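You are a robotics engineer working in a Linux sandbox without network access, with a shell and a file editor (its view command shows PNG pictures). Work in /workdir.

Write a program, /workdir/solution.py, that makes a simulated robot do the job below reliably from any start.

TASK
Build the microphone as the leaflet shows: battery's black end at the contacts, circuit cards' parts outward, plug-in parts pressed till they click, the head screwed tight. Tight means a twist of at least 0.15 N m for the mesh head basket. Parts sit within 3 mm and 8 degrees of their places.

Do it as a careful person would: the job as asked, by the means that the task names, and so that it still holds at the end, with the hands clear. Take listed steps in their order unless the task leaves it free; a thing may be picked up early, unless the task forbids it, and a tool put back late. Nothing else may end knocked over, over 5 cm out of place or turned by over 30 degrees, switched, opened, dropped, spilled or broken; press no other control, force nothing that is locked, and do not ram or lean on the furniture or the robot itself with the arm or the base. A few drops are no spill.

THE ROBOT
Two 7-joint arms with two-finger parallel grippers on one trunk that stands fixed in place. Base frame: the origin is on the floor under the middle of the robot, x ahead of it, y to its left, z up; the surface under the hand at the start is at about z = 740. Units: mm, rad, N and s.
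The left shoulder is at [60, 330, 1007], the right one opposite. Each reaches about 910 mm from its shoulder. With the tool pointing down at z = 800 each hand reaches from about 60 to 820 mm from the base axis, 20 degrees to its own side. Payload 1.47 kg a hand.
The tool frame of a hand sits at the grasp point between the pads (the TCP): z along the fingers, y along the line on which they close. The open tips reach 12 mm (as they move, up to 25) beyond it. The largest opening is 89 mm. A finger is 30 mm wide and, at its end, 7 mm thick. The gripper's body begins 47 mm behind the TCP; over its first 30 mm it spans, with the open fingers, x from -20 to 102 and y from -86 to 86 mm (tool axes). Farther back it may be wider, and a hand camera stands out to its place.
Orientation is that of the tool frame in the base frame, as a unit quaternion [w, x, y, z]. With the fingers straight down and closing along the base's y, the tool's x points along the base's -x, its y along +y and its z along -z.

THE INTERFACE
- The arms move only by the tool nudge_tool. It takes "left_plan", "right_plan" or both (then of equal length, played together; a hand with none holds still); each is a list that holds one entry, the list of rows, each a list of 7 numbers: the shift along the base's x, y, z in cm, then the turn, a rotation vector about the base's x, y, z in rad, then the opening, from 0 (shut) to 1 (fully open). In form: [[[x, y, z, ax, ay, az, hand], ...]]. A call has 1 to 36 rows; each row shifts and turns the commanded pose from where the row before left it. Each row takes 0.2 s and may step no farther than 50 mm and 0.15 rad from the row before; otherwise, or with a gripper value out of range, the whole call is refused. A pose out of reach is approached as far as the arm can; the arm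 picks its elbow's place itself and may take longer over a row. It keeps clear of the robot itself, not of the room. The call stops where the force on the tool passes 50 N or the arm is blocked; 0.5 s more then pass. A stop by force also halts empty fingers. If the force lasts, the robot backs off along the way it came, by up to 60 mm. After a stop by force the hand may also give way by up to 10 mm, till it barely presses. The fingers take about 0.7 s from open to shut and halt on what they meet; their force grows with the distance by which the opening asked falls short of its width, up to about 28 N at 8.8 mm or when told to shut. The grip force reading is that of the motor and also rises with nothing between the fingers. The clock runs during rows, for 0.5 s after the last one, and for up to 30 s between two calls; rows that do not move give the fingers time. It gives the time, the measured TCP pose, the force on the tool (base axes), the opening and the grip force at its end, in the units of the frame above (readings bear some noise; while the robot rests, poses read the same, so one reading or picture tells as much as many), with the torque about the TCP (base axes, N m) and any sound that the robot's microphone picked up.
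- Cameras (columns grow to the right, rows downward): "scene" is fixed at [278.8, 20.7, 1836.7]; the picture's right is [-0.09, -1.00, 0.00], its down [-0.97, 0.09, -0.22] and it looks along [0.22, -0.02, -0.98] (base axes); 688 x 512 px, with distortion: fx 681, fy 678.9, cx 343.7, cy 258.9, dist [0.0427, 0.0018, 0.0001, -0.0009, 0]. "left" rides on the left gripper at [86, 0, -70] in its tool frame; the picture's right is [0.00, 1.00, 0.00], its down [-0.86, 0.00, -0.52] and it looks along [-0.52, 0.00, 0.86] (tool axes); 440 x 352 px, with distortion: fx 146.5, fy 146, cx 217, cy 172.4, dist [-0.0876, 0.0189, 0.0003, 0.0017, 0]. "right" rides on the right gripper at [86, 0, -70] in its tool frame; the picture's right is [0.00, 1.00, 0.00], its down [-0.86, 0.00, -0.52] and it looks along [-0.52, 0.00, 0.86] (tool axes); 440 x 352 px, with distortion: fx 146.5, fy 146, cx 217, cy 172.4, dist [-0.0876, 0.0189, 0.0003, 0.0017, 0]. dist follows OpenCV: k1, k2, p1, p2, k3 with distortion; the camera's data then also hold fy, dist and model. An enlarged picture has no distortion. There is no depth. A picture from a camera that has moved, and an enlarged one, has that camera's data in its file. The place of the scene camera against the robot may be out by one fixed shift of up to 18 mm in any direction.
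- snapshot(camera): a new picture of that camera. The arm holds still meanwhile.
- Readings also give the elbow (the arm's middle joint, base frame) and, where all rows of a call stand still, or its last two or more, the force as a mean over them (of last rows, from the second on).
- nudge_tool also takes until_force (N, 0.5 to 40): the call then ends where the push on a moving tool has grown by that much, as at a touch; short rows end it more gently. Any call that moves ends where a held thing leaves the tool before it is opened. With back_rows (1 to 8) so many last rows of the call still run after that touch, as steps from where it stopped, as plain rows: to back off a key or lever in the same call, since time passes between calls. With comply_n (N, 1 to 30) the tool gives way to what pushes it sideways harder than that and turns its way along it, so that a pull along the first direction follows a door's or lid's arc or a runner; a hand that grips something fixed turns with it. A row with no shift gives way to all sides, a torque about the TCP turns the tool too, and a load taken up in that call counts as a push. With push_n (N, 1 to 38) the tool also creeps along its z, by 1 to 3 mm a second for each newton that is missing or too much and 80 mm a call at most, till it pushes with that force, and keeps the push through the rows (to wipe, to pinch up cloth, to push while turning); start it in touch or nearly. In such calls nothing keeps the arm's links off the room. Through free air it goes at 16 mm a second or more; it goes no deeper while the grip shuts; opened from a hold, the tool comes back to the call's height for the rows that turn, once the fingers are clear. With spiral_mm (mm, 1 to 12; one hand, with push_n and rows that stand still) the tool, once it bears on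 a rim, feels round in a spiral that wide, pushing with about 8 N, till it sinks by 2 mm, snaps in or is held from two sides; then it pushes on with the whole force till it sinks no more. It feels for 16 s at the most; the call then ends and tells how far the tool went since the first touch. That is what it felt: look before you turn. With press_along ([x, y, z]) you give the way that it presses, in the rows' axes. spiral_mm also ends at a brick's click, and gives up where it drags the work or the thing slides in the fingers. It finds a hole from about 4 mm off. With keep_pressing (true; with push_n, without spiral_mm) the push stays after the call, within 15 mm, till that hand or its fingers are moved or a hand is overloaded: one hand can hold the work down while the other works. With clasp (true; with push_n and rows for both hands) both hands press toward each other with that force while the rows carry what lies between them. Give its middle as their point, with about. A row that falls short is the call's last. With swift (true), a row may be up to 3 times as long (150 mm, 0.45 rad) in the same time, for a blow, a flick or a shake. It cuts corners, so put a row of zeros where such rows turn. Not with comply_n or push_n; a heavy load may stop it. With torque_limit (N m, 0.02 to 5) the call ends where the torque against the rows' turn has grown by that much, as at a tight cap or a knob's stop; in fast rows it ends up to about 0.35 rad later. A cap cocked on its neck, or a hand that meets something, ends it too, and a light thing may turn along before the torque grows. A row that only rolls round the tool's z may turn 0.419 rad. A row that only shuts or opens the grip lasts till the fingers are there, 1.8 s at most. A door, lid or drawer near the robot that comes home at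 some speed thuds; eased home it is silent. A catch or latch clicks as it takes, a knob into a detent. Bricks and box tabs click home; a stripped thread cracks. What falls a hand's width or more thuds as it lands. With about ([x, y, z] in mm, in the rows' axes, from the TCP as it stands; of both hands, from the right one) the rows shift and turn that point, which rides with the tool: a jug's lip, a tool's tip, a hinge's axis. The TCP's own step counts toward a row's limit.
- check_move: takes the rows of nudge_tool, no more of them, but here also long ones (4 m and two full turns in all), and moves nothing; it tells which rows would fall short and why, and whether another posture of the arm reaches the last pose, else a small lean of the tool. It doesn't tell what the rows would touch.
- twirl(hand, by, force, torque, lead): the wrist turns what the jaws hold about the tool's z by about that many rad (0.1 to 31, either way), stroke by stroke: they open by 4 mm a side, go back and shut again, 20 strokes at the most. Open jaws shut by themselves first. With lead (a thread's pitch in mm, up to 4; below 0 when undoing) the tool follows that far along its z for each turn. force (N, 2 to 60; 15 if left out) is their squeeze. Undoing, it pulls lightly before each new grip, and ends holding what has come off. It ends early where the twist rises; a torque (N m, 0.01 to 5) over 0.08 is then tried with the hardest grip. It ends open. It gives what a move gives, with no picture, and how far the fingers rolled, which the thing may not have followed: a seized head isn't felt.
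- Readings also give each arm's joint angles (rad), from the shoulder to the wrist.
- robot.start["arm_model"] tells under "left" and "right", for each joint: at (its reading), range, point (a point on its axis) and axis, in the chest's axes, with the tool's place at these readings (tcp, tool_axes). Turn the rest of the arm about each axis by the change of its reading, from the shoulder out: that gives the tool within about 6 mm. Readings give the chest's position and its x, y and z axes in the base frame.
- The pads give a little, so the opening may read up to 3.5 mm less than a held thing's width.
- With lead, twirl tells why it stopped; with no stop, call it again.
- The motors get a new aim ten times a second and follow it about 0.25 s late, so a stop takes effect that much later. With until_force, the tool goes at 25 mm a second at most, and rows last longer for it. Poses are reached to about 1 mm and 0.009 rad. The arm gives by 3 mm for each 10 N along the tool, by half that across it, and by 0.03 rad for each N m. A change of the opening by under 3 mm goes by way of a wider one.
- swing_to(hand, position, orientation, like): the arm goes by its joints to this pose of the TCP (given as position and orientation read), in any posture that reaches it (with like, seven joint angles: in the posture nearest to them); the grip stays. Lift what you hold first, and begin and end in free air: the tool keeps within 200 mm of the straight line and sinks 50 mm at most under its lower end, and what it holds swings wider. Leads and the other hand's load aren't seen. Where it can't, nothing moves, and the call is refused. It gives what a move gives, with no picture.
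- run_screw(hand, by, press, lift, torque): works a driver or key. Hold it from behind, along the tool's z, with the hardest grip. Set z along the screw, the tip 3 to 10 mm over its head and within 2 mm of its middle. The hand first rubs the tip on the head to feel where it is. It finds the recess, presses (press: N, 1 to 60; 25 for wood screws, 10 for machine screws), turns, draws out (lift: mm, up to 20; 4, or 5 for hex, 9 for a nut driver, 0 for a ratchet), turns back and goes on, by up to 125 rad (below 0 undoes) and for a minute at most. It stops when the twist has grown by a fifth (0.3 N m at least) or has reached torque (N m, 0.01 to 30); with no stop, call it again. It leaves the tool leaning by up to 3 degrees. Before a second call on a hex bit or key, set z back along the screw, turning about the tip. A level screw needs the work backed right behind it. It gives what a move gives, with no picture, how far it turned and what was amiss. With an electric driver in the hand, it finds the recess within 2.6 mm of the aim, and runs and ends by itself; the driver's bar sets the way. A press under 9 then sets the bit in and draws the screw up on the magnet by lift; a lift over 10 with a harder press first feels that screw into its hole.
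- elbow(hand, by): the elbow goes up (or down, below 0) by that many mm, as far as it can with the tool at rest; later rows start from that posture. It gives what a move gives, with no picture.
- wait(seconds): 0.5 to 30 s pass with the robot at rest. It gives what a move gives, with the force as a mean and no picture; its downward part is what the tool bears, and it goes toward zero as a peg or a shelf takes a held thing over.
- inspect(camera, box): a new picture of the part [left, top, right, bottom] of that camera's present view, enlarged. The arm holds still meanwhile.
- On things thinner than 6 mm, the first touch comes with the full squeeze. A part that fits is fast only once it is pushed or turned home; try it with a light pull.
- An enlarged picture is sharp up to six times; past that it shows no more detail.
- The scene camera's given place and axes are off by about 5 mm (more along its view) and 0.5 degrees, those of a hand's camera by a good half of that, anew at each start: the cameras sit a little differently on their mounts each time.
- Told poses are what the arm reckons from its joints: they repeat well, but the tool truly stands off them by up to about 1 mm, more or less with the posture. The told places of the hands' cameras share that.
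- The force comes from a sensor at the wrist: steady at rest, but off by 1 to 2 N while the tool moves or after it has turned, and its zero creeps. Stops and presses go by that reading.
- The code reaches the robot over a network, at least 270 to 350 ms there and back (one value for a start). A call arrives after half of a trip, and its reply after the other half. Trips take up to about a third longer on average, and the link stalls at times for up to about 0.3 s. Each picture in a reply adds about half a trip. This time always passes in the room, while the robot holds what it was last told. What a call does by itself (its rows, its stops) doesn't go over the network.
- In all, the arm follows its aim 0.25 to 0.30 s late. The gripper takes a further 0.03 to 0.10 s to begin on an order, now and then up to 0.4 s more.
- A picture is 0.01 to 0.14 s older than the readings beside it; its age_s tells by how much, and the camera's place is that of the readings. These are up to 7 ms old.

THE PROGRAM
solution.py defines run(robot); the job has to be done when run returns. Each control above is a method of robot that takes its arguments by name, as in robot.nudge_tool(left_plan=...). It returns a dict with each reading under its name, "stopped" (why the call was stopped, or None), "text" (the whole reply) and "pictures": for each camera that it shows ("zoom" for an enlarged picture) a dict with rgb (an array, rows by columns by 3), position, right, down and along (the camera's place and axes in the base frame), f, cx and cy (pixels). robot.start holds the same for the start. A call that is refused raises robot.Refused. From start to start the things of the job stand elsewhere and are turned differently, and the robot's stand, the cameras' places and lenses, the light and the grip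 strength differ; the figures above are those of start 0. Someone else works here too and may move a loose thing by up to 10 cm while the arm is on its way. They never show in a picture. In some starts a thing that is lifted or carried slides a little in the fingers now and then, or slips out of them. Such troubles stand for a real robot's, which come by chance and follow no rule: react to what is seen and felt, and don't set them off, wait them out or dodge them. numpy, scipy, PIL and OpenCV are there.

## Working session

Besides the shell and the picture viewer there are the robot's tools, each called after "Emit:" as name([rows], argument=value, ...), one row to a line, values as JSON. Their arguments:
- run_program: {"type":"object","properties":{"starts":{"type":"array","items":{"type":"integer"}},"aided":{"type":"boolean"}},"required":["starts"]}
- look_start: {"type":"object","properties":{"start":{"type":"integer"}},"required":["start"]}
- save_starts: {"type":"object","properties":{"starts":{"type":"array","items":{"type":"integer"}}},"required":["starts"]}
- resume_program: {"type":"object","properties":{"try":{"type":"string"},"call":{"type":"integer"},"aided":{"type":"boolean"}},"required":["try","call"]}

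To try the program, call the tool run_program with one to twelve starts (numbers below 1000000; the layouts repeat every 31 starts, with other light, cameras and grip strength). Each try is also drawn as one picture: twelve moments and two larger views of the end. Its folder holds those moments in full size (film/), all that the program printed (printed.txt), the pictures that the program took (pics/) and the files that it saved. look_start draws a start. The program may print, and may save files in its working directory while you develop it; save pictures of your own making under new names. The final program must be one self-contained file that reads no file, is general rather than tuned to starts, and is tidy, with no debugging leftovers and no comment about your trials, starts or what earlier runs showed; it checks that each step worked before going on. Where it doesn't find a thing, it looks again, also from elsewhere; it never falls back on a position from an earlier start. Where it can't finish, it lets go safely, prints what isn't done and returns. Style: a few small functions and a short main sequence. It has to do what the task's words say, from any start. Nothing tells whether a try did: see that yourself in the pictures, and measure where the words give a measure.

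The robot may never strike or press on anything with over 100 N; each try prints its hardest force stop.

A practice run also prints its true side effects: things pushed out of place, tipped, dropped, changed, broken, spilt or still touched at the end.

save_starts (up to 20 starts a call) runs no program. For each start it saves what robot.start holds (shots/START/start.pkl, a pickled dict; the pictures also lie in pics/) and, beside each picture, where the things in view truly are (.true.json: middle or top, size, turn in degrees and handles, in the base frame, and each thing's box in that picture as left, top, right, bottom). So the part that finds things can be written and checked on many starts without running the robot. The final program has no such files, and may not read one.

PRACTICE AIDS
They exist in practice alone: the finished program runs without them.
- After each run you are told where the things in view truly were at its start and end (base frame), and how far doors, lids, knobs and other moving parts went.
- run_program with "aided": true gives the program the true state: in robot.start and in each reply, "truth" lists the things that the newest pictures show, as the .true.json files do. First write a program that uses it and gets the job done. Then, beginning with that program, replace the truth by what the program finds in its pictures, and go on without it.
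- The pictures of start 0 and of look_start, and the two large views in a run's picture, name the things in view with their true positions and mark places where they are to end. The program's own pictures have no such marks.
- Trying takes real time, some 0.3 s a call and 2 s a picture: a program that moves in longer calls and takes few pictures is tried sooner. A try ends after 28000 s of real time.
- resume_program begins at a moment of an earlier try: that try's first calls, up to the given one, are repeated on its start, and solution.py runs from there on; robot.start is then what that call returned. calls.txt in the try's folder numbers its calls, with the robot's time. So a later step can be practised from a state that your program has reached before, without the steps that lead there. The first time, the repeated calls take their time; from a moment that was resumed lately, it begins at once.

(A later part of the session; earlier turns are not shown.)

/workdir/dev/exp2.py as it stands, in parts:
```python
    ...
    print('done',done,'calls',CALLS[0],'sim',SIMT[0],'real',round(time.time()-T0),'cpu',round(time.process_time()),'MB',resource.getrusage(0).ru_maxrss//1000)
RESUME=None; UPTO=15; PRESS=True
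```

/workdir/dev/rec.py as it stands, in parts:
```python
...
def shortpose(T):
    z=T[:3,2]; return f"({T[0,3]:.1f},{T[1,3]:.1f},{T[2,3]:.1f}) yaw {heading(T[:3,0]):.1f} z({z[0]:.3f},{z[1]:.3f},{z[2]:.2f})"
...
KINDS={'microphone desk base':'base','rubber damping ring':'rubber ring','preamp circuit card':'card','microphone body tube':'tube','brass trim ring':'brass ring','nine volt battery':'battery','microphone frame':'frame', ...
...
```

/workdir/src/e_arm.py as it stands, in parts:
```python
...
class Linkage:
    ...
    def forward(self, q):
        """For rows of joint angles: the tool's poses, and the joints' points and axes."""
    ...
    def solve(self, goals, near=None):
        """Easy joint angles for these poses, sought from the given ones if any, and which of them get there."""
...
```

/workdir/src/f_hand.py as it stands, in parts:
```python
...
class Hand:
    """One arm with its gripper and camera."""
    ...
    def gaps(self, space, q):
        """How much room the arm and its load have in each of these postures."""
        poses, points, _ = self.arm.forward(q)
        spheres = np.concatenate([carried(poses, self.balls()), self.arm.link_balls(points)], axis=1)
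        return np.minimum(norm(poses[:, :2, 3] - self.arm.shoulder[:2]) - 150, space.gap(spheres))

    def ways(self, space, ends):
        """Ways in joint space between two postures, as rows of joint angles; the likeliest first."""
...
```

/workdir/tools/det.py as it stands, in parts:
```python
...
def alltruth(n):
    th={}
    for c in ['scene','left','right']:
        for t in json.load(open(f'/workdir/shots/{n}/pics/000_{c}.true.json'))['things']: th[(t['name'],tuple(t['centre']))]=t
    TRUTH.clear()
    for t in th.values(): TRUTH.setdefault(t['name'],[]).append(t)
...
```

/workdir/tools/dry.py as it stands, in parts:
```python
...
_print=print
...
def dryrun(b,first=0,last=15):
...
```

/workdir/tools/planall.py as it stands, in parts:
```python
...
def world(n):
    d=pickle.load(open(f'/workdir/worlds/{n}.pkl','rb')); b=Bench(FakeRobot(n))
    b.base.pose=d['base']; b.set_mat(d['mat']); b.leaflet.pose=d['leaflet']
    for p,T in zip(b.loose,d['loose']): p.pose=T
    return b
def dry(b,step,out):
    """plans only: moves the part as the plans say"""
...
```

```bash
cd /workdir && cat src/i_job.py; cat tools/dry.py
```

```text
# ---------------------------------------------------------------- where a part comes from and where it goes

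def clear_height(bench, step):
    """How far above its seat a part must hang to clear what is built."""
    points = place(inverse(step.seat), bench.base.shape.points)
    return points[norm(points[:, :2]) < norm(SHAPES[step.kind].corners[:, :2]).max() + 3, 2].max()


def source_site(bench, part):
    return Site(bench.space(part), part.pose @ likenesses(part.kind), 25, 35, (20, 12, 6))


def seat_site(bench, part, step):
    likes = likenesses(part.kind)[:None if any(hand.load for hand in bench.hands) else 24]
    poses = [bench.base.pose @ shifted(step.seat, drop * Z) @ likes for drop in step.drops]
    return Site(bench.space(part), np.vstack(poses), clear_height(bench, step) - step.drops[0] + 15, 0, (8,),
                np.repeat(2.5 * np.arange(len(poses)), len(likes)))


def relay_sites(bench, part, step):
    """Sites on the mat where a part may be laid down, to be taken again with a better grip."""
    likes, lying = likenesses(part.kind), np.array(rests(part.kind)[::3] + rests(part.kind)[-1:])
    costs = np.array([0.3 * wobble(part.kind, T) - 0.5 * T[2, 2] for T in lying])
    lying, costs = lying[costs < 6], costs[costs < 6]
    for spot in bench.free_spots(part):
        site = Site(bench.space(part), (spot @ lying[:, None] @ likes).reshape(-1, 4, 4), 35, 0, (10,))
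        onward = onward_costs(bench.hands, grips(part.kind), site, seat_site(bench, part, step)).reshape(len(lying), -1)
        site.costs = np.repeat(costs + np.minimum(onward.min(axis=1), 20 - 4 * lying[:, 2, 2]), len(likes))
        log('relay spot', spot[:3, 3], 'onward', np.isfinite(onward.min(axis=1)).sum(), 'of', len(lying), onward.min()) #DEV
        yield site


def first_plan(hands, families, sites, *before):
    """The best plan for the first of these sites that has a good one, else the best of all."""
    plans = []
    for site in sites:
        plans += filter(None, [best_plan(hands, families, *before, site)])
        if plans and plans[-1].cost < 18:
            break
    return min(plans, key=lambda plan: plan.cost, default=None)


def choose(bench, step):
    """The part to take for this step and the plan for it; a twin is left for the step that it suits better."""
    parts = [part for part in bench.loose if part.kind == step.kind]
    steps = [other for other in STEPS if other.kind == step.kind][-len(parts):]
    plans = [[best_plan(bench.hands, grips(step.kind), source_site(bench, part), seat_site(bench, part, other))
              for other in steps] for part in parts]
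    first, *_ = min(itertools.permutations(range(len(parts))), key=lambda order: sum(
        plans[k][turn_].cost if plans[k][turn_] else 30 for turn_, k in enumerate(order)))
    part, plan = parts[first], plans[first][0]
    if plan is None or plan.cost > 14:
        relay = first_plan(bench.hands, grips(part.kind), relay_sites(bench, part, step), source_site(bench, part))
        plan = min(filter(None, [plan, relay]), key=lambda plan: plan.cost, default=None)
    return part, plan


# ---------------------------------------------------------------- taking

@contextlib.contextmanager
def remembering(hand, stand):
    """Makes later plans avoid a stand at which something went wrong."""
    try:
        yield
    except Setback:
        hand.failed_at.append(stand.pose)
        raise


def stand_off(space, goal, opening):
    """The nearest pose behind goal in which the open hand is clear of everything."""
    options = [backed(goal, distance) for distance in range(20, 130, 8)]
    return options[np.argmax(space.beside(carried(options, hand_balls(opening))) > 8)]


def look_at(bench, thing, centre):
    """Brings a hand to where it sees a point from near; gives the hand and two views of the thing there."""
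    space, leans = bench.space(), itertools.product(range(0, 360, 30), (-40, -15, 0, 25, 50))
    tools = np.array([backed(pose(centre) @ turn(Z, yaw) @ turn(Y, lean) @ DOWN, 45 + thing.shape.radius) for yaw, lean in leans])
    options = [(hand, *reach_costs(hand, space, tools, 20)) for hand in bench.hands]
    room = room_costs(space, tools, 60, 60)
    hand, costs, joints = min(options, key=lambda option: (option[1] + room).min())
    k = np.argmin(costs + room)
    if not np.isfinite(costs[k] + room[k]):
        raise Setback("no hand gets near the %s" % thing.kind)
    stand = Stand(tools[k], joints[k], 60)
    hand.failed_at.append(stand.pose)
    return hand, bench.use(hand).two_views(space, stand, centre + thing.shape.radius * np.vstack([np.eye(3), -np.eye(3)]))[0]


def check_hold(hand):
    """Sees where the part sits in the fingers now."""
    part, closing, held = hand.load, hand.pose[:3, 1], place(hand.pose, (tip(hand.width) - 6) * Z)
    foot = part.corners[part.shape.corners[:, 2] < 20]
    views = [hand.view(points).unblocked(1) for points in (part.corners, foot)[:1 + (part.shape.radius > 35)]]
    level = unit(np.cross(closing, Z + 0.01 * X))
    axes = np.c_[level, closing, np.cross(level, closing)]

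    def fitted(T, shift, tilt, reach):
        T = fit(part.shape, T, views, trust(shift, tilt, axes, held - place(T, part.shape.centre)), reach=reach)
        return Guess(support(part.shape, T, views)[0], T, 0)

    steady, slid = fitted(part.pose, (0.4, 0.3, 0.5), (0.6, 1.5, 0.6), 2.0), [part.pose]
    if steady.score < 0.5:
        views = [hand.view(part.corners, 25).unblocked(1)]
        slid = [nudged(part.pose, np.r_[-fall * Z, swing * closing], place(inverse(part.pose), held))
                for fall in (0, 7) for swing in np.radians(range(-60, 61, 15))]
    slid = max((fitted(T, (1, 0.3, 4), (0.6, 10, 0.6), 8.0) for T in slid), key=lambda guess: guess.score)
    log('hold %.2f %.2f' % (steady.score, slid.score), hand.opening, *[difference(hand.grasp, inverse(hand.pose) @ g.pose, part.shape.centre) * [1, 1, 1, 57, 57, 57] for g in (steady, slid)]) #DEV
    dumpview(views[0], 'hold_%d' % CALLS[0], kind=part.kind, T=steady.pose, T1=slid.pose, T0=part.pose) #DEV
    best = slid if slid.score > steady.score + 0.08 else steady
    if best.score < 0.3:
        hand.misses = np.inf
        raise Setback("the %s is not held as it should be" % part.kind)
    part.pose, hand.grasp = best.pose, inverse(hand.pose) @ best.pose


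def close_on(hand, part, goal, width):
    """Moves the open fingers in to goal and shuts them on the part."""
    hand.line(goal, 6, until_force=6)
    log('at part', difference(goal, hand.pose)[:3], hand.force) #DEV
    if norm(hand.pose[:3, 3] - goal[:3, 3]) > 3:
        raise Setback("the fingers did not get round the %s" % part.kind)
    hand.grip(0)
    if not -4.5 < hand.opening - width < 3:
        raise Setback("the fingers did not close on the %s" % part.kind)


def lift_out(hand, space):
    """Raises the held part till it is clear of its surroundings."""
    heights = np.arange(22, 100, 8)
    points = place(hand.load.pose, hand.load.shape.points[::3])
    gaps = space.beside(carried([pose(height * Z) for height in heights], np.c_[points, np.zeros(len(points))]))
    if not hand.line(shifted(hand.aim, heights[np.argmax(gaps > 3)] * Z), 6, until_force=8) and hand.stopped:
        part, hand.load = hand.load, None
        raise Setback("the %s did not come free" % part.kind)


def take(bench, part, plan):
    """Looks at the part and picks it up, unless it lies otherwise than the plan had it."""
    hand, (goal, _, opening) = bench.use(plan.hand), plan.stand
    part.pose = seen = goal @ inverse(plan.grip)
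    stand = plan.stand._replace(pose=stand_off(bench.space(), goal, opening))
    bench.examine(hand, part, *hand.two_views(bench.space(), stand, part.corners))
    change, goal = difference(seen, part.pose, part.shape.centre), part.pose @ plan.grip
    room = room_costs(bench.space(part), goal[None], plan.width, opening, 0.7)[0]
    if norm(change[:3]) > 8 or norm(change[3:]) > 0.2 or not np.isfinite(room):
        return
    stand, end = stand_off(bench.space(), goal, opening), place(plan.grip, tip(plan.width) * Z)
    hand.arrive(stand, tip(plan.width) * Z, goal[:3, 2])
    try:
        close_on(hand, part, shifted(hand.aim, goal[:3, 3] - stand[:3, 3]), plan.width)
        play = difference(inverse(plan.grip), inverse(hand.pose) @ part.pose, end)
        hand.load, hand.grasp, hand.width = part, nudged(inverse(plan.grip), play * [1, 0, 1, 0, 1, 0], end), plan.width
        hand.misses = 0
        bench.in_holders.pop(part, None)
        lift_out(hand, bench.space())
    except Setback:
        hand.grip(opening)
        hand.line(stand, 12)
        raise
    check_hold(hand)


def fetch(bench, step):
    """Picks up the step's part, or looks for it."""
    if any(part.pose is None for part in bench.loose if part.kind == step.kind):
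        return bench.survey()
    part, plan = choose(bench, step)
    if plan:
        log('=====', part.kind, plan.hand.name, '%.1f' % plan.cost, plan.width, place(plan.grip, [0, 0, tip(plan.width)]), 'lean %.0f' % angle(plan.grip[:3, 2], -Z), 'slope %.0f' % angle(plan.stand.pose[:3, 2], -Z), plan.stand.opening) #DEV
        with remembering(plan.hand, plan.stand):
            take(bench, part, plan)
    elif not part.examined:
        hand, views = look_at(bench, part, part.centre)
        bench.examine(hand, part, views)
    else:
        bench.lose(part)
        raise Setback("there is no room to take the %s" % part.kind)


# ---------------------------------------------------------------- putting

def let_go(hand, opening):
    """Opens the fingers and draws them back."""
    part, hand.load = hand.load, None
    hand.grip(opening)
    depth = tip(opening) - place(inverse(hand.pose), part.corners)[:, 2].min()
    hand.line(backed(hand.aim, np.clip(depth, 0, 50) + 20), 12)


def set_down(bench, hand, stand):
    """Lays the held part on the mat."""
    part = hand.load
    hand.travel(bench.space(), shifted(stand.pose, 25 * Z), stand.joints)
    check_hold(hand)
    way = part.corners[:, 2].min() - bench.mat[2, 3]
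    hand.line(shifted(hand.aim, -(way + 1.5) * Z), 4, until_force=4)
    log('set down', part.kind, part.corners[:, 2].min() - bench.mat[2, 3], shortpose(part.pose)) #DEV
    if part.corners[:, 2].min() > bench.mat[2, 3] + 6:
        bench.stale = True
        raise Setback("something is in the way of the %s" % part.kind)
    let_go(hand, stand.opening)
    part.pose, part.examined = settle(part.kind, part.pose, bench.floor), False


def put_away(bench, hand):
    """Lowers the held part to the mat by feel, however it sits in the fingers."""
    part, space, spot = hand.load, bench.space(), bench.free_spots(hand.load)[0]
    height = 2 * part.shape.radius + 30
    tools = np.array([spot @ pose(height * Z) @ turn(Z, yaw) @ turn(Y, lean) @ DOWN
                      for yaw in range(0, 360, 30) for lean in (0, 30)])
    costs, joints = reach_costs(hand, space, tools, -height + 25)
    k = np.argmin(costs + room_costs(space, pose((30 - height) * Z) @ tools, hand.width, hand.width + 10))
    hand.travel(space, tools[k], joints[k])
    hand.line(shifted(hand.aim, (2 - space.above(carried([hand.aim], hand_balls(hand.width)))[0]) * Z), 6, until_force=4)
    let_go(hand, hand.width + 10)
    part.pose = None


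def height_above(bench, part, step):
    return (inverse(bench.base.pose @ step.seat) @ part.pose)[2, 3]


def feel_home(bench, hand, step, drop):
    """Lowers the held part to drop above its seat and presses it if need be; tells whether it got there."""
    part, hand.heard = hand.load, ""

    def left():
        return height_above(bench, part, step) - drop

    hand.line(shifted(hand.aim, -(left() + 1) * Z), 4, until_force=4)
    log('touch: left %.1f of %.1f' % (left(), step.entry - drop), hand.force) #DEV
    if not hand.clicked and left() > 3:
        dumpview(hand.view(part.corners), 'touch_%d' % CALLS[0], kind=part.kind, T=part.pose) #DEV
        if step.kind == "basket":
            return False
        hand.push(20 if step.clicks else 10, spiral_mm=3)
    elif not drop:
        hand.push(7)
    for force in (14, 22, 30) if step.clicks else ():
        if not hand.clicked and left() < step.entry - 2:
            hand.push(force)
    if norm(hand.force) > 10:
        hand.push(4)
    log('pushed: left %.1f' % left(), hand.heard, hand.force, difference(bench.base.pose @ step.seat, part.pose) * [1, 1, 1, 57, 57, 57]) #DEV
    return hand.clicked if step.clicks else left() < 3


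def insert(bench, hand, step, stand):
    """Carries the held part to its place and sets it in; tells whether it went home."""
    part, base, clear = hand.load, bench.base, clear_height(bench, step)
    off = inverse(base.pose @ step.seat) @ stand.pose @ hand.grasp
    like = nearest_likeness(part.kind, np.eye(4), off)
    hand.grasp, drop = hand.grasp @ inverse(like), round(off[2, 3] - like[2, 3])
    part.pose = hand.pose @ hand.grasp

    def above(height):
        return base.pose @ shifted(step.seat, height * Z) @ inverse(hand.grasp)

    mouth = place(base.pose @ step.seat, lathe((min(part.shape.size[0], 50) + 10, step.entry)))
    wide, close = hand.two_views(bench.space(), stand._replace(pose=above(clear + 14)),
                                 place(base.pose, SHAPES["base"].corners), mouth)
    check_hold(hand)
    bench.refit_base(wide, close)
    if not np.isfinite(room_costs(bench.space(), above(drop)[None], hand.width, stand.opening, 1.5)[0]):
        raise Setback("the %s has shifted in the fingers" % part.kind)
    hand.line(above(clear + 11))
    hand.arrive(above(clear + 3), hand.grasp[:3, 3], -Z)
    if not feel_home(bench, hand, step, drop):
        hand.line(shifted(hand.aim, 3 * Z), 0.5, until_force=6)
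        if not hand.stopped or height_above(bench, part, step) > drop + 4:
            hand.line(shifted(hand.aim, (clear + 14 - height_above(bench, part, step)) * Z), 6, until_force=12)
            return False
    let_go(hand, stand.opening)
    return True


def seen_at_seat(bench, hand, part, step, views):
    """The pose in which a part shows at or above its seat; None if it does not."""
    base, others = bench.base, bench.others(part)
    wide = [hand.view(place(base.pose, SHAPES["base"].corners))]
    base.pose = fit(base.shape, base.pose, wide + list(views), trust((2, 2, 0.3), (0.1, 0.1, 1)), bench.others(base, part), 2.0)
    others, seat = bench.others(part), base.pose @ step.seat
    fits = [fit(part.shape, shifted(seat, height * Z), views, trust((0.4, 0.4, 3), 2), others, 4.0)
            for height in range(0, step.drops[-1] + 7, 6)]
    shares = [support(part.shape, T, views, others)[0] - 0.05 * (k > 0) for k, T in enumerate(fits)]
    T = fits[np.argmax(shares)]
    log('SEAT', part.kind, np.round(shares, 2), difference(seat, T, part.shape.centre) * [1, 1, 1, 57, 57, 57], truthrel(part.kind, step.seat)) #DEV
    dumpview(views[-1], 'seat_%d' % CALLS[0], kind=part.kind, T=T) #DEV
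    return T if max(shares) > 0.36 else None


def check_seat(bench, hand, part, step, highest):
    """Makes sure that a part sits upright and no higher than this above its seat, from a second place if in doubt."""
    views = [hand.view(place(bench.base.pose @ step.seat, part.shape.corners))]
    for last in (False, True):
        part.pose = seen_at_seat(bench, hand, part, step, views)
        if part.pose is not None and height_above(bench, part, step) < highest and angle(part.pose[:3, 2], Z) < 6:
            return
        if not last:
            part.pose = bench.base.pose @ step.seat
            hand, views = look_at(bench, part, part.centre)
    raise Setback("the %s does not sit in its place" % part.kind)


def deliver(bench, hand, step):
    """Sets the held part in and gives it, or lays it down if this grip won't do."""
    part, held = hand.load, [Grips(inverse(hand.grasp)[None], np.zeros(1), hand.width)]
    site = seat_site(bench, part, step)
    site.slack = 1.0
    plan = best_plan([bench.use(hand)], held, site) if hand.misses < 3 else None
    if plan:
        hand.misses += 1
        with remembering(hand, plan.stand):
            if not insert(bench, hand, step, plan.stand):
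                raise Setback("the %s does not go in" % part.kind)
            if step.clicks and not hand.clicked:
                raise Setback("the %s has not clicked" % part.kind)
        check_seat(bench, hand, part, step, 9 if step.kind == "basket" else 3)
        return part
    plan = first_plan([hand], held, relay_sites(bench, part, step)) if hand.misses < 6 else None
    hand.misses += 1
    if plan:
        log('===== relay', part.kind, '%.1f' % plan.cost, 'slope %.0f' % angle(plan.stand.pose[:3, 2], -Z)) #DEV
        with remembering(hand, plan.stand):
            set_down(bench, hand, plan.stand)
    else:
        put_away(bench, hand)


# ---------------------------------------------------------------- screwing the head on

TWIST = 0.28  # N m with which the basket is screwed tight


def screw_grip(lean):
    """The tool's pose in the basket's frame."""
    return pose(42 * Z) @ turn(Y, lean) @ DOWN


def screw_plan(bench, basket):
    """The hand, its lean and its stand at the start of the easiest stroke of 120 degrees round the basket."""
    space, options = bench.space(basket), []
    for hand, lean in itertools.product(bench.hands, (0, -12, 12, -25, 25, -40, 40)):
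        tools = np.array([basket.pose @ turn(Z, -yaw) @ screw_grip(lean) for yaw in range(0, 360, 8)])
        costs, joints = reach_costs(hand, space, tools, 10, 50)
        costs += room_costs(space, tools, 51, 66) + 9 * (np.abs(joints - np.roll(joints, 1, axis=0)).max(axis=1) > 1)
        worst = np.max([np.roll(costs, -k) for k in range(16)], axis=0)
        options.append((worst.min(), hand, lean, Stand(tools[worst.argmin()], joints[worst.argmin()], 66)))
    cost, *plan = min(options, key=lambda option: option[0])
    log('screw plan', cost, plan[0].name, plan[1]) #DEV
    if not np.isfinite(cost):
        raise Setback("no hand reaches the basket")
    return plan


def tighten(hand, stroke, twist):
    """Turns bit by bit with the hardest grip; tells whether the twist got high enough."""
    hand.grip(0)
    for degrees in np.arange(1.3, 36, 1.3):
        hand.glide([stroke(degrees)])
        log('   tighten %.1f %.3f' % (degrees, twist()), hand.force) #DEV
        if twist() > TWIST:
            return True
    return False


def screw_tight(bench, basket):
    """Screws the basket down stroke by stroke; gives True once it is tight."""
    hand, lean, stand = screw_plan(bench, basket)
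    with remembering(bench.use(hand), stand):
        views, = hand.two_views(bench.space(), stand._replace(pose=backed(stand.pose, 65)), basket.corners)
        seen = fit(basket.shape, basket.pose, views, trust(2, 0.2), bench.others(basket), 4.0)
        log('basket seen', difference(basket.pose, seen), support(basket.shape, seen, views, bench.others(basket))) #DEV
        start, basket.pose = shifted(stand.pose, difference(basket.pose, seen, 42 * Z)[:3]), seen
        hand.arrive(start, np.zeros(3), start[:3, 2])
        start, axis, idle = hand.aim, basket.pose[:3, 2], hand.torque

        def stroke(degrees):
            return nudged(start, np.r_[-degrees / 120 * axis, -np.radians(degrees) * axis])

        def twist():
            return (hand.torque - idle) @ axis

        tight = firm = False
        for count in range(30):
            idle = hand.torque
            if firm:
                tight, firm = tighten(hand, stroke, twist), False
            else:
                hand.grip(45)
                firm = not hand.glide([stroke(degrees) for degrees in range(8, 121, 8)], torque_limit=0.13) or twist() > 0.12
            log('stroke', count, 'twist %.3f' % twist(), hand.force, hand.opening, hand.stopped[:70]) #DEV
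            gripped = hand.opening > 46
            hand.grip(stand.opening)
            if tight or not gripped or not hand.line(start):
                break
        hand.line(backed(hand.aim, 65), 12)
        if not tight:
            raise Setback("the basket is not tight yet")
    return hand


# ---------------------------------------------------------------- the job

def persist(bench, action, *arguments):
    """Repeats an action, whatever goes wrong in between, till it gives a result."""
    for _ in range(24):
        try:
            result = action(bench, *arguments)
            if result:
                return result
        except bench.setbacks as setback:
            print(setback)
            log('SETBACK', setback) #DEV
    raise Setback("giving up")


def prepare(bench):
    """Gets to know the bench and the cameras."""
    if bench.base.pose is None:
        bench.uncalibrated = sorted(bench.first_look(), key=lambda pair: norm(pair[0].arm.shoulder - bench.base.centre))
    while bench.uncalibrated:
        bench.calibrate(*bench.uncalibrated[-1])
        bench.uncalibrated.pop()
    bench.survey()
    return bench.surveys > 1 or all(part.pose is not None for part in bench.loose)


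def advance(bench, step):
    """Does the next thing toward a step of the leaflet; gives the part once it sits in its place."""
    loaded = [hand for hand in bench.hands if hand.load]
    if bench.stale:
        return bench.survey()
    return deliver(bench, loaded[0], step) if loaded else fetch(bench, step)


def build(bench, step):
    part = persist(bench, advance, step)
    if step.kind == "basket":
        check_seat(bench, persist(bench, screw_tight, part), part, step, 3)
    bench.build_in(part, step.seat)


def withdraw(bench):
    """Lays down what is still held and takes the hands out of the way."""
    for hand in bench.hands:
        if hand.load:
            put_away(bench, hand)
        bench.park(hand)
    return True


def run(robot):
    bench, steps = Bench(robot), list(STEPS)
    with contextlib.suppress(Setback):
        persist(bench, prepare)
        while steps:
            build(bench, steps[0])
            steps.pop(0)
    with contextlib.suppress(Setback):
        if bench.base.pose is not None:
            persist(bench, withdraw)
    print("Not done: " + ", ".join(step.kind for step in steps) if steps else "The microphone is built.")
__name__='x'
exec(open('/workdir/tools/planall.py').read().replace("'planall' in sys.argv[0]","0"))
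V=int(os.environ.get('V',0)); OUT=[]
def log(*a):
    if V: print(*a)
    if a and a[0]=='=====': OUT.append(f"{a[1][:7] if a[1]!='battery cover' else 'cover'}:{a[2][0]}{float(a[3]):.0f}")
    if a and a[0]=='===== relay': OUT.append('RELAY')
    if a and a[0]=='SETBACK': OUT.append(f'**{a[1]} @{WHERE[0]}**')
WHERE=['']
_print=print
def print(*a,**k):
    if a and isinstance(a[0],Exception):
        tb=traceback.extract_tb(a[0].__traceback__); WHERE[0]='/'.join(t.name for t in tb[2:]); return
    _print(*a,**k)
def glide(s,poses,**o):
    for T in poses:
        (q,),(ok,)=s.arm.solve([T],s.joints); s.joints=q
    s.pose=s.aim=poses[-1]; s.opening=max(s.asked,s.width if s.load else 0); s.stopped=''; CALLS[0]+=1
    if s.load: s.load.pose=s.pose@s.grasp
    if not ok: OUT.append('(unreached)')
    return True
Hand.glide=glide; Hand.view=lambda *a,**k:None
def swing(s,goal): s.pose=s.aim=goal; s.joints=s.arm.solve([goal])[0][0]
Hand.swing=swing
def examine(b,hand,part,views): part.examined=True
Bench.examine=examine; Bench.refit_base=lambda *a:0; Bench.read_overviews=lambda *a:0
overview=lambda h:0
check_hold=lambda h:0
def close_on(hand,part,goal,width): hand.line(goal,6); hand.asked=0; hand.opening=width
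def feel_home(bench,hand,step,drop): hand.line(shifted(hand.aim,-(height_above(bench,hand.load,step)-drop)*Z)); hand.heard='snap'; return True
def check_seat(bench,hand,part,step,highest): part.pose=bench.base.pose@step.seat
def screw_tight(bench,basket):
    hand,lean,stand=screw_plan(bench,basket); OUT.append(f'screw:{hand.name[0]}{lean}')
    with remembering(bench.use(hand),stand): hand.two_views(bench.space(),stand._replace(pose=backed(stand.pose,65)),basket.corners)
    return hand
def persist(bench,action,*arguments):
    for _ in range(int(os.environ.get('N',7))):
        try:
            r=action(bench,*arguments)
            if r: return r
        except Setback as e: print(e); log('SETBACK',e)
    raise Setback('giving up')
def dryrun(b,first=0,last=15):
    for h in b.hands: h.swing(station_pose(h,0))
    b.stale=False
    for k,step in enumerate(STEPS[:last]):
        try:
            if k<first: raise Setback
            build(b,step)
        except Setback:
            if k>=first: OUT.append('**GAVE UP**')
            for h in b.hands: h.load=None; h.swing(station_pose(h,0)); b.parked.clear()
            b.stale=False; b.build_in(next(p for p in b.loose if p.kind==step.kind),step.seat)
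if 'dry.py' in sys.argv[0]:
  for a in sys.argv[1:]:
    n,*r=map(int,a.split(':')); b=world(n); OUT.clear(); t0=time.time()
    dryrun(b,*r)
    print(n,' '.join(OUT),'%.0fs'%(time.time()-t0),flush=True)
```

```bash
cd /workdir && cat tools/planall.py tools/mkworld2.py tools/mkworld.py tools/showlog.sh tools/show.py; ls worlds runs shots; sed -i 's/PRESS=True/PRESS=False/' dev/exp2.py; ./build.sh dev/exp2.py
```

```text
__name__='x'
exec(open('/workdir/tools/det.py').read())
def world(n):
    d=pickle.load(open(f'/workdir/worlds/{n}.pkl','rb')); b=Bench(FakeRobot(n))
    b.base.pose=d['base']; b.set_mat(d['mat']); b.leaflet.pose=d['leaflet']
    for p,T in zip(b.loose,d['loose']): p.pose=T
    return b
def dry(b,step,out):
    """plans only: moves the part as the plans say"""
    for leg in range(4):
        t0=time.time(); part,plan=choose(b,step); t1=time.time()-t0
        tilt=angle(part.pose[:3,2],Z)
        if not plan: out.append(f'**{step.kind} t{tilt:.0f} {part.centre.round()} NOPLAN**'); return part
        h=plan.hand; h.load,h.grasp,h.width=part,inverse(plan.grip),plan.width; held=[Grips(plan.grip[None],np.zeros(1),plan.width)]
        site=seat_site(b,part,step); site.slack=1; put=best_plan([h],held,site)
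        txt=f'{step.kind[:7] if step.kind!="battery cover" else "cover"}:{h.name[0]}{plan.cost:.0f}'+(f'/t{tilt:.0f}' if tilt>25 else '')+(f'[{t1:.0f}s]' if t1>8 else '')
        if put: out.append(txt+(f'(w{plan.width})' if plan.cost>5 else '')); h.load=None; return part
        put=first_plan([h],held,relay_sites(b,part,step)); h.load=None
        if not put: out.append('**'+txt+' NOWHERE**'); return part
        part.pose=put.stand.pose@h.grasp; out.append(f'<<{txt} w{plan.width} slopes {angle(plan.stand.pose[:3,2],-Z):.0f},{angle(put.stand.pose[:3,2],-Z):.0f} to {part.centre[:2].round()}>>')
    out.append('**LOOP**'); return part
log=lambda *a:0
if 'planall' in sys.argv[0]:
  for n in map(int,sys.argv[1:]):
    b=world(n); out=[]; t0=time.time()
    for step in STEPS:
        part=dry(b,step,out)
        if step.kind=='basket':
            part.pose=b.base.pose@shifted(step.seat,5*Z)
            try: h,lean,st=screw_plan(b,part); out.append(f'screw:{h.name[0]}{lean}')
            except Setback: out.append('**NOSCREW**')
        b.build_in(part,step.seat)
    print(n,' '.join(out),'%.0fs'%(time.time()-t0),flush=True)
__name__='x'
exec(open('/workdir/tools/det.py').read())
for a in sys.argv[1:]:
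    d=pickle.load(open(f'runs/{a}/state_0.pkl','rb')); n=int(a.split('start')[1])%31
    pickle.dump(dict(base=d['base'],mat=d['holders'],leaflet=d['leaflet'],loose=[T for k,T,q in d['loose']]),open(f'worlds/{n}.pkl','wb'))
__name__='x'
exec(open('/workdir/tools/det.py').read())
for a in sys.argv[1:]:
    b,hv=detect('runs/'+a,f'view/d{a}.png'); n=int(a.split('start')[1])%31
    pickle.dump(dict(base=b.base.pose,mat=b.mat,leaflet=b.leaflet.pose,loose=[p.pose for p in b.loose]),open(f'worlds/{n}.pkl','wb'))
#!/bin/bash
cut -c1-${2:-220} /workdir/runs/$1/log.txt | grep -v "arrive miss\|^left_\|^right_\|^  \|  went\|  route\|STATE\|   local\|refit base\|at part\|tighten\|   push\|nudge_tool {'until\|nudge_tool {'push"
__name__='x'
exec(open('/workdir/tools/det.py').read())
# show.py RUN name[:key]... : dumped views with the fitted outline
run='runs/'+sys.argv[1]; ims=[]
for a in sys.argv[2:]:
    n,*key=a.split(':'); v=loadview(f'{run}/{n}'); d=v.d
    if n.startswith('site'):
        s=Shape(*SHAPES['base'].pieces,*[p.moved(seat) for k,seat in d['built'] for p in SHAPES[k].pieces]); items=[(s,d['T'])]
    elif 'kind' in d: items=[(SHAPES[d['kind']],d[k]) for k in key or ['T'] if k in d]
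    else: items=[]
    im=overlay(v,items,2,None,.65); im=cv2.resize(im,(800,int(800*im.shape[0]/im.shape[1])),interpolation=cv2.INTER_AREA)[:640]
    im=np.vstack([im,np.zeros((640-len(im),800,3),'u1')]); cv2.putText(im,a,(5,20),0,.6,(255,255,255),2); ims.append(im)
while len(ims)%2: ims.append(ims[0]*0)
cv2.imwrite('view/a.png',np.vstack([np.hstack(ims[i:i+2]) for i in range(0,len(ims),2)])[...,::-1])
runs:
002_start1
003_start1
004_start0
004_start4
005_start4
006_start4
007_start4
008_start4
009_start35
009_start4
010_start33
010_start34
010_start36
010_start37
010_start38
010_start40
010_start41
010_start42
010_start43
010_start44
010_start45
010_start46
011_start46
012_start64
012_start65
012_start67
012_start68
012_start69
012_start71
012_start72
012_start73
012_start74
012_start75
012_start76
012_start79
013_start0
013_start4
014_start0
014_start4
015_start0
016_start0
017_start0
018_start0
019_start0
020_start0
021_start0
022_start0
023_start0
024_start1
024_start2
025_start12
025_start13
025_start14
025_start3
025_start4
025_start9

shots:
0
1
10
11
12
13
14
15
16
17
18
19
2
3
4
5
6
7
8
9

worlds:
0.pkl
1.pkl
10.pkl
11.pkl
12.pkl
13.pkl
14.pkl
15.pkl
17.pkl
2.pkl
3.pkl
4.pkl
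5.pkl
6.pkl
7.pkl
9.pkl
```

```bash
cd /workdir && export OMP_NUM_THREADS=1 OPENBLAS_NUM_THREADS=1 && cat tools/det.py | head -30; (timeout 570 python3 tools/dry.py 0 1 2 3 4 5 6 7 > /tmp/dry_a.txt 2>&1 &) ; timeout 570 python3 tools/dry.py 9 10 11 12 13 14 15 17 > /tmp/dry_b.txt 2>&1; cat /tmp/dry_a.txt /tmp/dry_b.txt
```

```text
exec(open('/workdir/tools/surv.py').read())
os.chdir('/tmp'); exec(open('/workdir/dev/rec.py').read()); os.chdir('/workdir')
def log(*a): print(*a,flush=True)
def dumpview(*a,**k): pass
class FakeRobot:
    Refused=RuntimeError
    def __init__(s,n): s.start=pickle.load(open(f'/workdir/shots/{n}/start.pkl','rb'))
def alltruth(n):
    th={}
    for c in ['scene','left','right']:
        for t in json.load(open(f'/workdir/shots/{n}/pics/000_{c}.true.json'))['things']: th[(t['name'],tuple(t['centre']))]=t
    TRUTH.clear()
    for t in th.values(): TRUTH.setdefault(t['name'],[]).append(t)
def detect(run,show=None,which=1):
    t0=time.time(); n=int(run.split('start')[1])%31; b=Bench(FakeRobot(n%20)); alltruth(n) if n<20 else TRUTH.clear()
    name=lambda h:(sorted(glob.glob(f'{run}/over_{h}_*.pkl'),key=lambda f:int(f.split('_')[-1][:-4])) or [f'{run}/{h}.pkl']*2)[which][:-4]
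    hv=[(h,loadview(name(h.name))) for h in b.hands]
    for h,v in hv: h.white=mat_tint(v)
    S=[Sight(v,h.white,np.array([600,0,749])) for h,v in hv]
    b.set_mat(find_mat(S)); b.leaflet.pose=find_leaflet(S,b.mat)
    L=log; globals()['log']=lambda *a:L(n,*a,'%.0fs'%(time.time()-t0)) if a[0]=='survey' else 0
    b.find_base(hv); b.read_overviews(hv); globals()['log']=L
    if show:
        items=b.others()+[(SHAPES['mat'],b.mat)]
        ims=[overlay(v,items,1,gamma=.7) for h,v in hv]; cv2.imwrite(show,cv2.resize(np.hstack(ims)[...,::-1],None,fx=.7,fy=.7,interpolation=cv2.INTER_AREA))
    return b,hv
if __name__=='__main__':
    for a in sys.argv[1:]: detect('runs/'+a,f'view/d{a}.png')
0 battery:l1 rubber :r1 mute ca:r1 gain kn:l1 cover:l1 frame:r2 card:l1 card:l1 tube:l0 deck:l1 saddle:l1 capsule:r3 brass r:r2 basket:r0 screw:r0 pop fil:r1 77s
1 battery:l1 rubber :l1 mute ca:r0 gain kn:r1 cover:r1 frame:l1 card:l1 card:l1 tube:r0 deck:l1 saddle:l1 capsule:r0 brass r:r2 basket:r0 screw:r0 pop fil:r2 **no free way for the right hand @fetch/take/two_views/travel/route** pop fil:r2 **no free way for the right hand @fetch/take/two_views/travel/route** pop fil:r2 **no free way for the right hand @fetch/take/two_views/travel/route** pop fil:r2 52s
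2 battery:l1 rubber :l1 mute ca:r1 gain kn:r1 cover:l1 frame:l5 RELAY frame:l2 card:l1 card:l1 tube:l0 deck:l1 saddle:l1 capsule:r3 brass r:r2 basket:r3 screw:r0 pop fil:r2 61s
3 battery:l2 rubber :l2 mute ca:r0 **there is no room to take the gain knob @fetch** **GAVE UP** cover:l0 frame:l1 card:l1 card:l1 tube:l0 deck:l1 saddle:l1 capsule:r5 brass r:r3 basket:r0 screw:l40 pop fil:r2 **no free way for the right hand @fetch/take/two_views/travel/route** pop fil:r2 **no free way for the right hand @fetch/take/two_views/travel/route** pop fil:r2 91s
4 battery:l6 rubber :l1 mute ca:r1 gain kn:r12 RELAY gain kn:l6 cover:l0 frame:l1 card:l1 card:l1 tube:l1 deck:l1 saddle:l1 capsule:l0 brass r:r2 basket:r0 screw:r0 pop fil:r1 66s
5 battery:l4 RELAY battery:r4 rubber :r1 mute ca:r0 gain kn:r1 cover:r2 frame:l7 RELAY frame:r2 card:l27 RELAY card:l23 RELAY card:l23 RELAY card:l23 **GAVE UP** card:l23 RELAY card:l23 RELAY card:l23 RELAY card:l23 **GAVE UP** tube:r0 deck:l3 saddle:r1 capsule:r6 brass r:r3 basket:r0 screw:r12 pop fil:r2 **no free way for the right hand @fetch/take/two_views/travel/route** pop fil:r2 93s
9 battery:l4 RELAY battery:r4 rubber :r1 mute ca:r1 gain kn:l1 cover:r1 frame:l1 card:l3 card:l1 tube:l1 deck:r1 saddle:r6 capsule:l4 brass r:r3 basket:r1 screw:r25 pop fil:r2 **no free way for the right hand @fetch/take/two_views/travel/route** pop fil:r3 **no free way for the right hand @fetch/take/two_views/travel/route** pop fil:r3 **no free way for the right hand @fetch/take/two_views/travel/route** pop fil:r5 **no free way for the right hand @fetch/take/two_views/travel/route** pop fil:r6 57s
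10 battery:l2 rubber :l1 **there is no room to take the mute cap @fetch** **GAVE UP** gain kn:r1 cover:l0 frame:l1 card:l1 card:l1 tube:l0 deck:l1 saddle:l1 capsule:l0 brass r:r2 basket:r1 **no free way for the right hand @deliver/insert/two_views/travel/route** **no free way for the right hand @deliver/insert/two_views/travel/route** **no free way for the right hand @deliver/insert/two_views/travel/route** RELAY **no free way for the right hand @deliver/set_down/travel/route** RELAY **no free way for the right hand @deliver/set_down/travel/route** RELAY **no free way for the right hand @deliver/set_down/travel/route** **GAVE UP** pop fil:r1 104s
11 battery:l2 rubber :r1 mute ca:r0 gain kn:r1 cover:l1 frame:l2 card:r2 card:r27 RELAY card:r23 RELAY card:r23 RELAY card:r23 **GAVE UP** tube:r1 deck:r1 saddle:r2 capsule:l9 RELAY capsule:l3 brass r:r2 basket:r0 screw:r0 pop fil:r2 **no free way for the right hand @fetch/take/two_views/travel/route** pop fil:r2 **no free way for the right hand @fetch/take/two_views/travel/route** pop fil:r2 110s
12 battery:l1 rubber :l2 mute ca:r1 gain kn:r1 cover:l0 frame:l1 card:l1 card:l1 tube:l2 deck:l1 saddle:l1 capsule:l3 brass r:r2 basket:r0 screw:r12 pop fil:r1 39s
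13 battery:r4 rubber :r1 mute ca:r0 gain kn:r1 cover:l1 RELAY cover:r1 frame:r1 card:r2 card:l4 tube:l2 deck:l2 saddle:r1 capsule:l8 brass r:r3 basket:r1 screw:r25 pop fil:r2 **no free way for the right hand @fetch/take/two_views/travel/route** pop fil:r3 **no free way for the right hand @fetch/take/two_views/travel/route** pop fil:r3 34s
14 battery:l1 rubber :l1 mute ca:r1 gain kn:l2 cover:l1 frame:l1 card:l1 card:l1 tube:l0 deck:l1 saddle:l1 capsule:l3 brass r:l3 basket:r2 screw:l0 pop fil:r1 **no free way for the right hand @fetch/take/two_views/travel/route** pop fil:r1 47s
15 battery:r1 rubber :r1 mute ca:r1 gain kn:l1 cover:r1 frame:l1 card:l1 card:l1 tube:l0 deck:r1 saddle:l5 RELAY saddle:l4 capsule:l3 brass r:r2 basket:r0 screw:r0 pop fil:r2 **no free way for the right hand @fetch/take/two_views/travel/route** pop fil:r2 68s
17 battery:r1 rubber :l1 **there is no room to take the mute cap @fetch** **GAVE UP** gain kn:r2 cover:r1 frame:l1 card:l1 card:l1 tube:r0 deck:l1 saddle:l1 capsule:l5 brass r:r2 basket:r0 screw:r0 pop fil:r1 73s
```

```bash
cd /workdir && for s in 9 12; do echo == $s; grep -n "meet\|SETBACK" runs/025_start$s/log.txt | cut -c1-330 | head -8; done; grep -m3 -B3 "meet" runs/025_start12/trace.txt | cut -c1-400
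```

```text
== 9
204:[263 438s 540r] SETBACK no free way for the left hand
208:[265 443s 544r] SETBACK no free way for the left hand
212:[267 451s 549r] SETBACK no free way for the left hand
216:[270 457s 554r] SETBACK no free way for the left hand
220:[272 464s 559r] SETBACK no free way for the left hand
226:[276 481s 568r] SETBACK no free way for the right hand
316:[369 654s 724r] SETBACK the desk base is not where it was seen
412:[495 882s 972r]     nudge_tool {} {'right hand out of reach, approached as far as the arm can': 'row 12 (row 12: the arm would meet the other arm; short by 28.0 mm and 0.07 rad)'}
== 12
94:[154 250s 355r] SETBACK no free way for the right hand
96:[154 250s 356r] SETBACK no free way for the right hand
183:[247 413s 513r] SETBACK no free way for the left hand
187:[250 420s 519r] SETBACK no free way for the left hand
191:[252 428s 524r] SETBACK no free way for the left hand
195:[254 436s 530r] SETBACK no free way for the left hand
199:[256 440s 534r] SETBACK no free way for the left hand
203:[258 448s 539r] SETBACK no free way for the left hand
```

```bash
cd /workdir && export OMP_NUM_THREADS=1 OPENBLAS_NUM_THREADS=1 && cat > /tmp/t1.py <<'E'
__name__='x'
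import sys; sys.argv=['x']
exec(open('/workdir/tools/dry.py').read())
R=Hand.route
def route(s,space,goal):
    try: return R(s,space,goal)
    except Setback:
        ends = np.array([s.arm.solve([s.pose], s.joints)[0][0], goal]); P=s.arm.forward(ends)[0]
        _print('NOWAY',ends,s.gaps(space,ends),[shortpose(p) for p in P],sep='\n')
        for k,way in enumerate(s.ways(space,ends)):
            g=s.gaps(space,way)
            if k in(0,1,10,24,25,49): _print(k,len(way),g.min(),g.argmin(),s.arm.forward(way)[0][g.argmin(),:3,3])
        raise
Hand.route=route
for n,f,l in((1,14,15),(9,14,15),(10,13,14)):
    b=world(n); OUT.clear(); os.environ['N']='2'; dryrun(b,f-1 if f==14 else f,l); _print(OUT)
E
python3 /tmp/t1.py 2>&1 | head -120
```

```text
NOWAY
[[-0.09  0.06  0.    2.58 -2.22  0.67 -0.47]
 [ 0.02  0.24 -0.01  2.38 -2.1   0.7  -0.51]]
[25.    8.31]
['(521.6,-446.3,852.8) yaw 140.0 z(0.663,-0.557,-0.50)', '(580.1,-417.1,837.8) yaw 140.0 z(0.663,-0.557,-0.50)']
0 19 -2.4402745574339484 13 [ 568.13 -424.05  841.92]
1 26 -5.41277605539268 17 [ 580.32 -417.26  877.84]
10 58 -6.033891797531964 40 [ 580.71 -417.65  936.11]
24 95 -7.078111782785073 82 [ 590.04 -424.73  921.35]
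25 151 -8.059378766797654 144 [ 586.71 -433.12  866.31]
49 159 -7.078111782785073 146 [ 590.04 -424.73  921.35]
NOWAY
[[-0.64  0.28  0.05  2.18  1.16  1.2   0.74]
 [-0.71  0.52  0.14  1.96  1.13  1.15  0.74]]
[18.01  8.47]
['(535.3,-421.9,886.4) yaw -120.0 z(0.433,0.750,-0.50)', '(581.6,-451.7,841.7) yaw -120.0 z(0.433,0.750,-0.50)']
0 22 -2.5190652691651834 15 [ 571.04 -445.01  852.69]
1 27 -6.873824158954716 15 [ 575.58 -447.69  890.96]
10 48 -5.776743741702674 42 [ 584.04 -453.38  878.67]
24 65 -2.7177680490339498 62 [ 586.39 -454.69  862.42]
25 114 -5.27499015556434 104 [ 566.55 -457.99  876.75]
49 124 -2.7177680490339498 121 [ 586.39 -454.69  862.42]
['basket:r0', 'screw:r0', 'pop fil:r2', '**no free way for the right hand @fetch/take/two_views/travel/route/route**', 'pop fil:r2', '**no free way for the right hand @fetch/take/two_views/travel/route/route**', '**GAVE UP**']
NOWAY
[[-0.61  0.52  0.11  1.92  1.19  1.12  0.8 ]
 [-0.63  0.72  0.2   1.65  1.12  1.07  0.91]]
[25.    8.47]
['(614.4,-429.4,857.0) yaw -121.3 z(0.449,0.740,-0.50)', '(679.1,-438.3,842.0) yaw -121.3 z(0.449,0.740,-0.50)']
0 23 0.3499849170133169 16 [ 665.1  -436.22  845.16]
1 29 -5.388091860592704 18 [ 672.3  -437.33  887.74]
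10 48 -5.895832534270093 42 [ 681.38 -439.73  884.31]
24 65 -2.333530118449845 55 [ 693.17 -445.96  949.11]
25 143 -3.8516673892716273 134 [ 663.94 -442.73  870.71]
49 142 -2.333530118449845 132 [ 693.17 -445.96  949.11]
NOWAY
[[-0.61  0.52  0.11  1.92  1.19  1.12  0.8 ]
 [ 0.32  1.15 -0.19  0.87 -0.76  1.63 -1.02]]
[25.    9.19]
['(614.4,-429.4,857.0) yaw -121.3 z(0.449,0.740,-0.50)', '(698.9,-384.1,845.9) yaw 78.7 z(-0.169,-0.849,-0.50)']
0 76 -38.98631936623509 44 [ 597.39 -389.34  760.36]
1 80 -37.98949007617794 54 [ 624.83 -404.14  801.87]
10 100 -29.49381397797602 70 [ 638.56 -413.12  878.1 ]
24 129 -2.4519954095623637 114 [ 683.38 -378.14  947.33]
25 172 -6.908452159378443 148 [ 665.19 -410.23  918.87]
49 170 -2.4519954095623637 155 [ 683.38 -378.14  947.33]
['basket:r1', 'screw:r25', 'pop fil:r2', '**no free way for the right hand @fetch/take/two_views/travel/route/route**', 'pop fil:r3', '**no free way for the right hand @fetch/take/two_views/travel/route/route**', '**GAVE UP**']
NOWAY
[[ 0.08  0.97 -0.05  1.05 -0.21  1.27  2.18]
 [ 0.29  0.48  0.04  1.4   0.25  1.19 -1.36]]
[ 2.68 25.  ]
['(717.2,-347.9,803.8) yaw -117.9 z(-0.123,-0.246,-0.96)', '(637.6,-83.0,978.4) yaw 92.1 z(-0.002,0.256,-0.97)']
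0 87 -8.512746272569482 16 [ 713.97 -308.63  868.99]
1 84 -8.086814498347431 8 [ 716.29 -326.7   816.02]
10 106 -6.647993137846642 14 [ 714.22 -317.43  889.22]
24 137 -7.80575615453168 11 [ 702.16 -346.53  903.  ]
25 156 -8.662938842602546 16 [ 697.6  -333.03  908.19]
49 180 -7.80575615453168 11 [ 702.16 -346.53  903.  ]
['basket:r1', '**no free way for the right hand @deliver/insert/two_views/travel/route/route**', '**GAVE UP**']
```

```bash
cd /workdir && export OMP_NUM_THREADS=1 OPENBLAS_NUM_THREADS=1 && cat > /tmp/t2.py <<'E'
__name__='x'
import sys; sys.argv=['x']
exec(open('/workdir/tools/dry.py').read())
for n in range(20):
    alltruth(n); s=''
    for name,l in TRUTH.items():
        k=KINDS.get(name)
        for t in l:
            if k=='base': s=f"base({t['centre'][0]:.0f},{t['centre'][1]:.0f},{t['centre'][2]:.0f}) yaw{t['yaw']:.0f} "+s
            elif k=='card': s+=f" card({t['centre'][0]:.0f},{t['centre'][1]:.0f})"
            elif k and t['tilt']>10: s+=f" {k}:t{t['tilt']:.0f}"
    _print(n,s)
b=world(0); a=b.hands[0].arm; _print(a.low,a.high,a.points,a.at,a.tool[:3,3],sep='\n')
E
python3 /tmp/t2.py; grep -n -A1 -B2 "meet" runs/025_start12/log.txt | cut -c1-260 | head -12;  grep -n -A2 -B2 "meet" runs/025_start9/log.txt | cut -c1-260 | head -12
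```

```text
0 base(500,-10,768) yaw-90  rubber ring:t20 card(581,250) card(581,325) frame:t93 capsule:t90 battery cover:t12
1 base(550,-110,768) yaw-90  card(631,150) card(631,225) deck:t17 basket:t12
2 base(626,-28,768) yaw73  card(681,250) card(681,325) frame:t93 capsule:t90 basket:t91
3 base(664,-19,768) yaw-70  rubber ring:t19 card(731,250) card(731,325) capsule:t90
4 base(550,-60,768) yaw-90  card(631,200) card(631,275) capsule:t90
5 base(728,-162,768) yaw176  rubber ring:t17 card(731,150) card(731,225) frame:t75 capsule:t90
6 base(457,-74,768) yaw25  card(581,200) card(581,275) frame:t100 capsule:t90 battery cover:t15
7 base(704,-134,768) yaw115  card(731,96) card(731,171) tube:t12 capsule:t108
8 base(590,-9,768) yaw-89  card(668,252) card(667,327) deck:t17 capsule:t90
9 base(708,-55,768) yaw-179  card(740,163) card(742,238) saddle:t90 capsule:t90
10 base(593,1,768) yaw-88  card(665,264) card(662,339) capsule:t92 mute cap:t90
11 base(644,-162,768) yaw-90  rubber ring:t16 card(727,98) card(728,173) tube:t90 frame:t92 capsule:t90
12 base(600,-10,768) yaw-90  rubber ring:t18 card(681,250) card(681,325) tube:t90 capsule:t90
13 base(732,-149,767) yaw-178  card(731,100) card(731,175) tube:t90 capsule:t88
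14 base(593,80,768) yaw-94  card(636,313) card(638,388) tube:t12 capsule:t90 basket:t91 battery cover:t12
15 base(634,-18,768) yaw92  card(634,196) card(632,271) saddle:t90 capsule:t90
16 base(600,-160,768) yaw-90  card(681,100) card(681,175) battery:t24 capsule:t90
17 base(487,-130,768) yaw-5  card(681,150) card(681,225) capsule:t90 mute cap:t90
18 base(550,-60,768) yaw-90  rubber ring:t17 card(631,200) card(631,275) frame:t93 deck:t14 capsule:t90 battery cover:t12
19 base(696,10,768) yaw-163  card(740,306) card(740,381) deck:t12 capsule:t90
[-2.91 -1.88 -2.91  0.68 -2.91 -1.52 -2.69]
[2.91 1.92 2.91 3.02 2.91 2.97 2.69]
[[  60.2  329.9 1006.9]
 [  60.2  329.9 1006.9]
 [ -36.2  438.  1261.6]
 [   9.5  425.4 1284.2]
 [ 329.4  321.9 1385.3]
 [ 329.4  321.9 1385.3]
 [ 400.2  294.4 1288.2]]
[ 0.84 -0.52 -0.51  1.95 -0.24  1.65 -2.77]
[ 400.   294.4 1138.4]
274-[305 619s 671r] ===== frame right 2.9 16 [12.48 -0.   64.79] lean 60 slope 60 36
275-[305 619s 671r]    route False 50 50 [ 1.27  0.74 -0.2   1.45 -1.32  0.6  -1.25] [ 1.5   0.78 -0.27  1.7  -1.53  0.67  2.34]
276:[306 625s 674r]     nudge_tool {} {'right hand out of reach, approached as far as the arm can': 'row 18 (row 18: the arm would meet the other arm; short by 3.0 mm and 0.07 rad)'}
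277-[306 625s 674r]    short [-33.33 -15.81 -85.07   0.87   0.28  -0.53] [ 1.37  0.66 -0.17  1.64 -1.45  0.69  1.04]
278-[306 625s 674r]    went False [ 1.37  0.66 -0.17  1.64 -1.45  0.69  1.04] wrist off
279-[306 625s 674r]    route False 0 0 [ 1.38  0.66 -0.18  1.64 -1.44  0.69  1.04] [ 1.5   0.78 -0.27  1.7  -1.53  0.67  2.34]
280:[307 626s 674r]     nudge_tool {} {'right hand out of reach, approached as far as the arm can': 'row 1 (row 1: the arm would meet the other arm; short by 10.0 mm and 0.122 rad)'}
281-[307 626s 674r]    short [-33.53 -15.81 -85.37   0.87   0.28  -0.53] [ 1.37  0.66 -0.17  1.64 -1.45  0.69  1.04]
282-[307 626s 674r]    went False [ 1.37  0.66 -0.17  1.64 -1.45  0.69  1.04] wrist off
283-[307 626s 674r]    route False 0 0 [ 1.38  0.66 -0.18  1.64 -1.44  0.69  1.03] [ 1.5   0.78 -0.27  1.7  -1.53  0.67  2.34]
284:[308 627s 675r]     nudge_tool {} {'right hand out of reach, approached as far as the arm can': 'row 1 (row 1: the arm would meet the other arm; short by 10.0 mm and 0.122 rad)'}
285-[308 627s 675r]    short [-33.53 -15.71 -85.27   0.87   0.28  -0.53] [ 1.37  0.66 -0.17  1.64 -1.45  0.69  1.04]
410-[494 874s 969r] ===== saddle right 5.5 17.8 [  0.   -10.11  18.01] lean 30 slope 60 37.8
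411-[494 874s 969r]    route False 0 50 [ 0.48  0.7  -0.09  1.16 -0.19  1.19  1.24] [ 1.52  0.91 -0.18  1.45 -0.87  1.34  2.32]
412:[495 882s 972r]     nudge_tool {} {'right hand out of reach, approached as far as the arm can': 'row 12 (row 12: the arm would meet the other arm; short by 28.0 mm and 0.07 rad)'}
413-[495 882s 972r]    short [-23.19  10.37 -49.26   0.    -0.06   0.04] [ 1.53  0.82 -0.28  1.46 -0.76  1.33  2.16]
414-[495 882s 972r]    went False [ 1.53  0.82 -0.28  1.46 -0.76  1.33  2.16] 
415-[495 882s 972r]    route False 0 0 [ 1.49  0.81 -0.21  1.45 -0.8   1.36  2.18] [ 1.52  0.91 -0.18  1.45 -0.87  1.34  2.32]
416:[496 883s 973r]     nudge_tool {} {'right hand out of reach, approached as far as the arm can': 'row 1 (row 1: the arm would meet the other arm; short by 24.0 mm and 0.035 rad)'}
417-[496 883s 973r]    short [-22.79  10.17 -47.96  -0.    -0.06   0.04] [ 1.54  0.81 -0.28  1.46 -0.76  1.33  2.18]
418-[496 883s 973r]    went False [ 1.54  0.81 -0.28  1.46 -0.76  1.33  2.18] 
419-[496 883s 973r]    route False 0 0 [ 1.48  0.81 -0.21  1.46 -0.81  1.36  2.2 ] [ 1.52  0.91 -0.18  1.45 -0.87  1.34  2.32]
420:[497 884s 973r]     nudge_tool {} {'right hand out of reach, approached as far as the arm can': 'row 1 (row 1: the arm would meet the other arm; short by 26.0 mm and 0.035 rad)'}
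421-[497 884s 973r]    short [-22.79  10.27 -47.66  -0.01  -0.06   0.04] [ 1.54  0.81 -0.28  1.47 -0.76  1.33  2.18]
```

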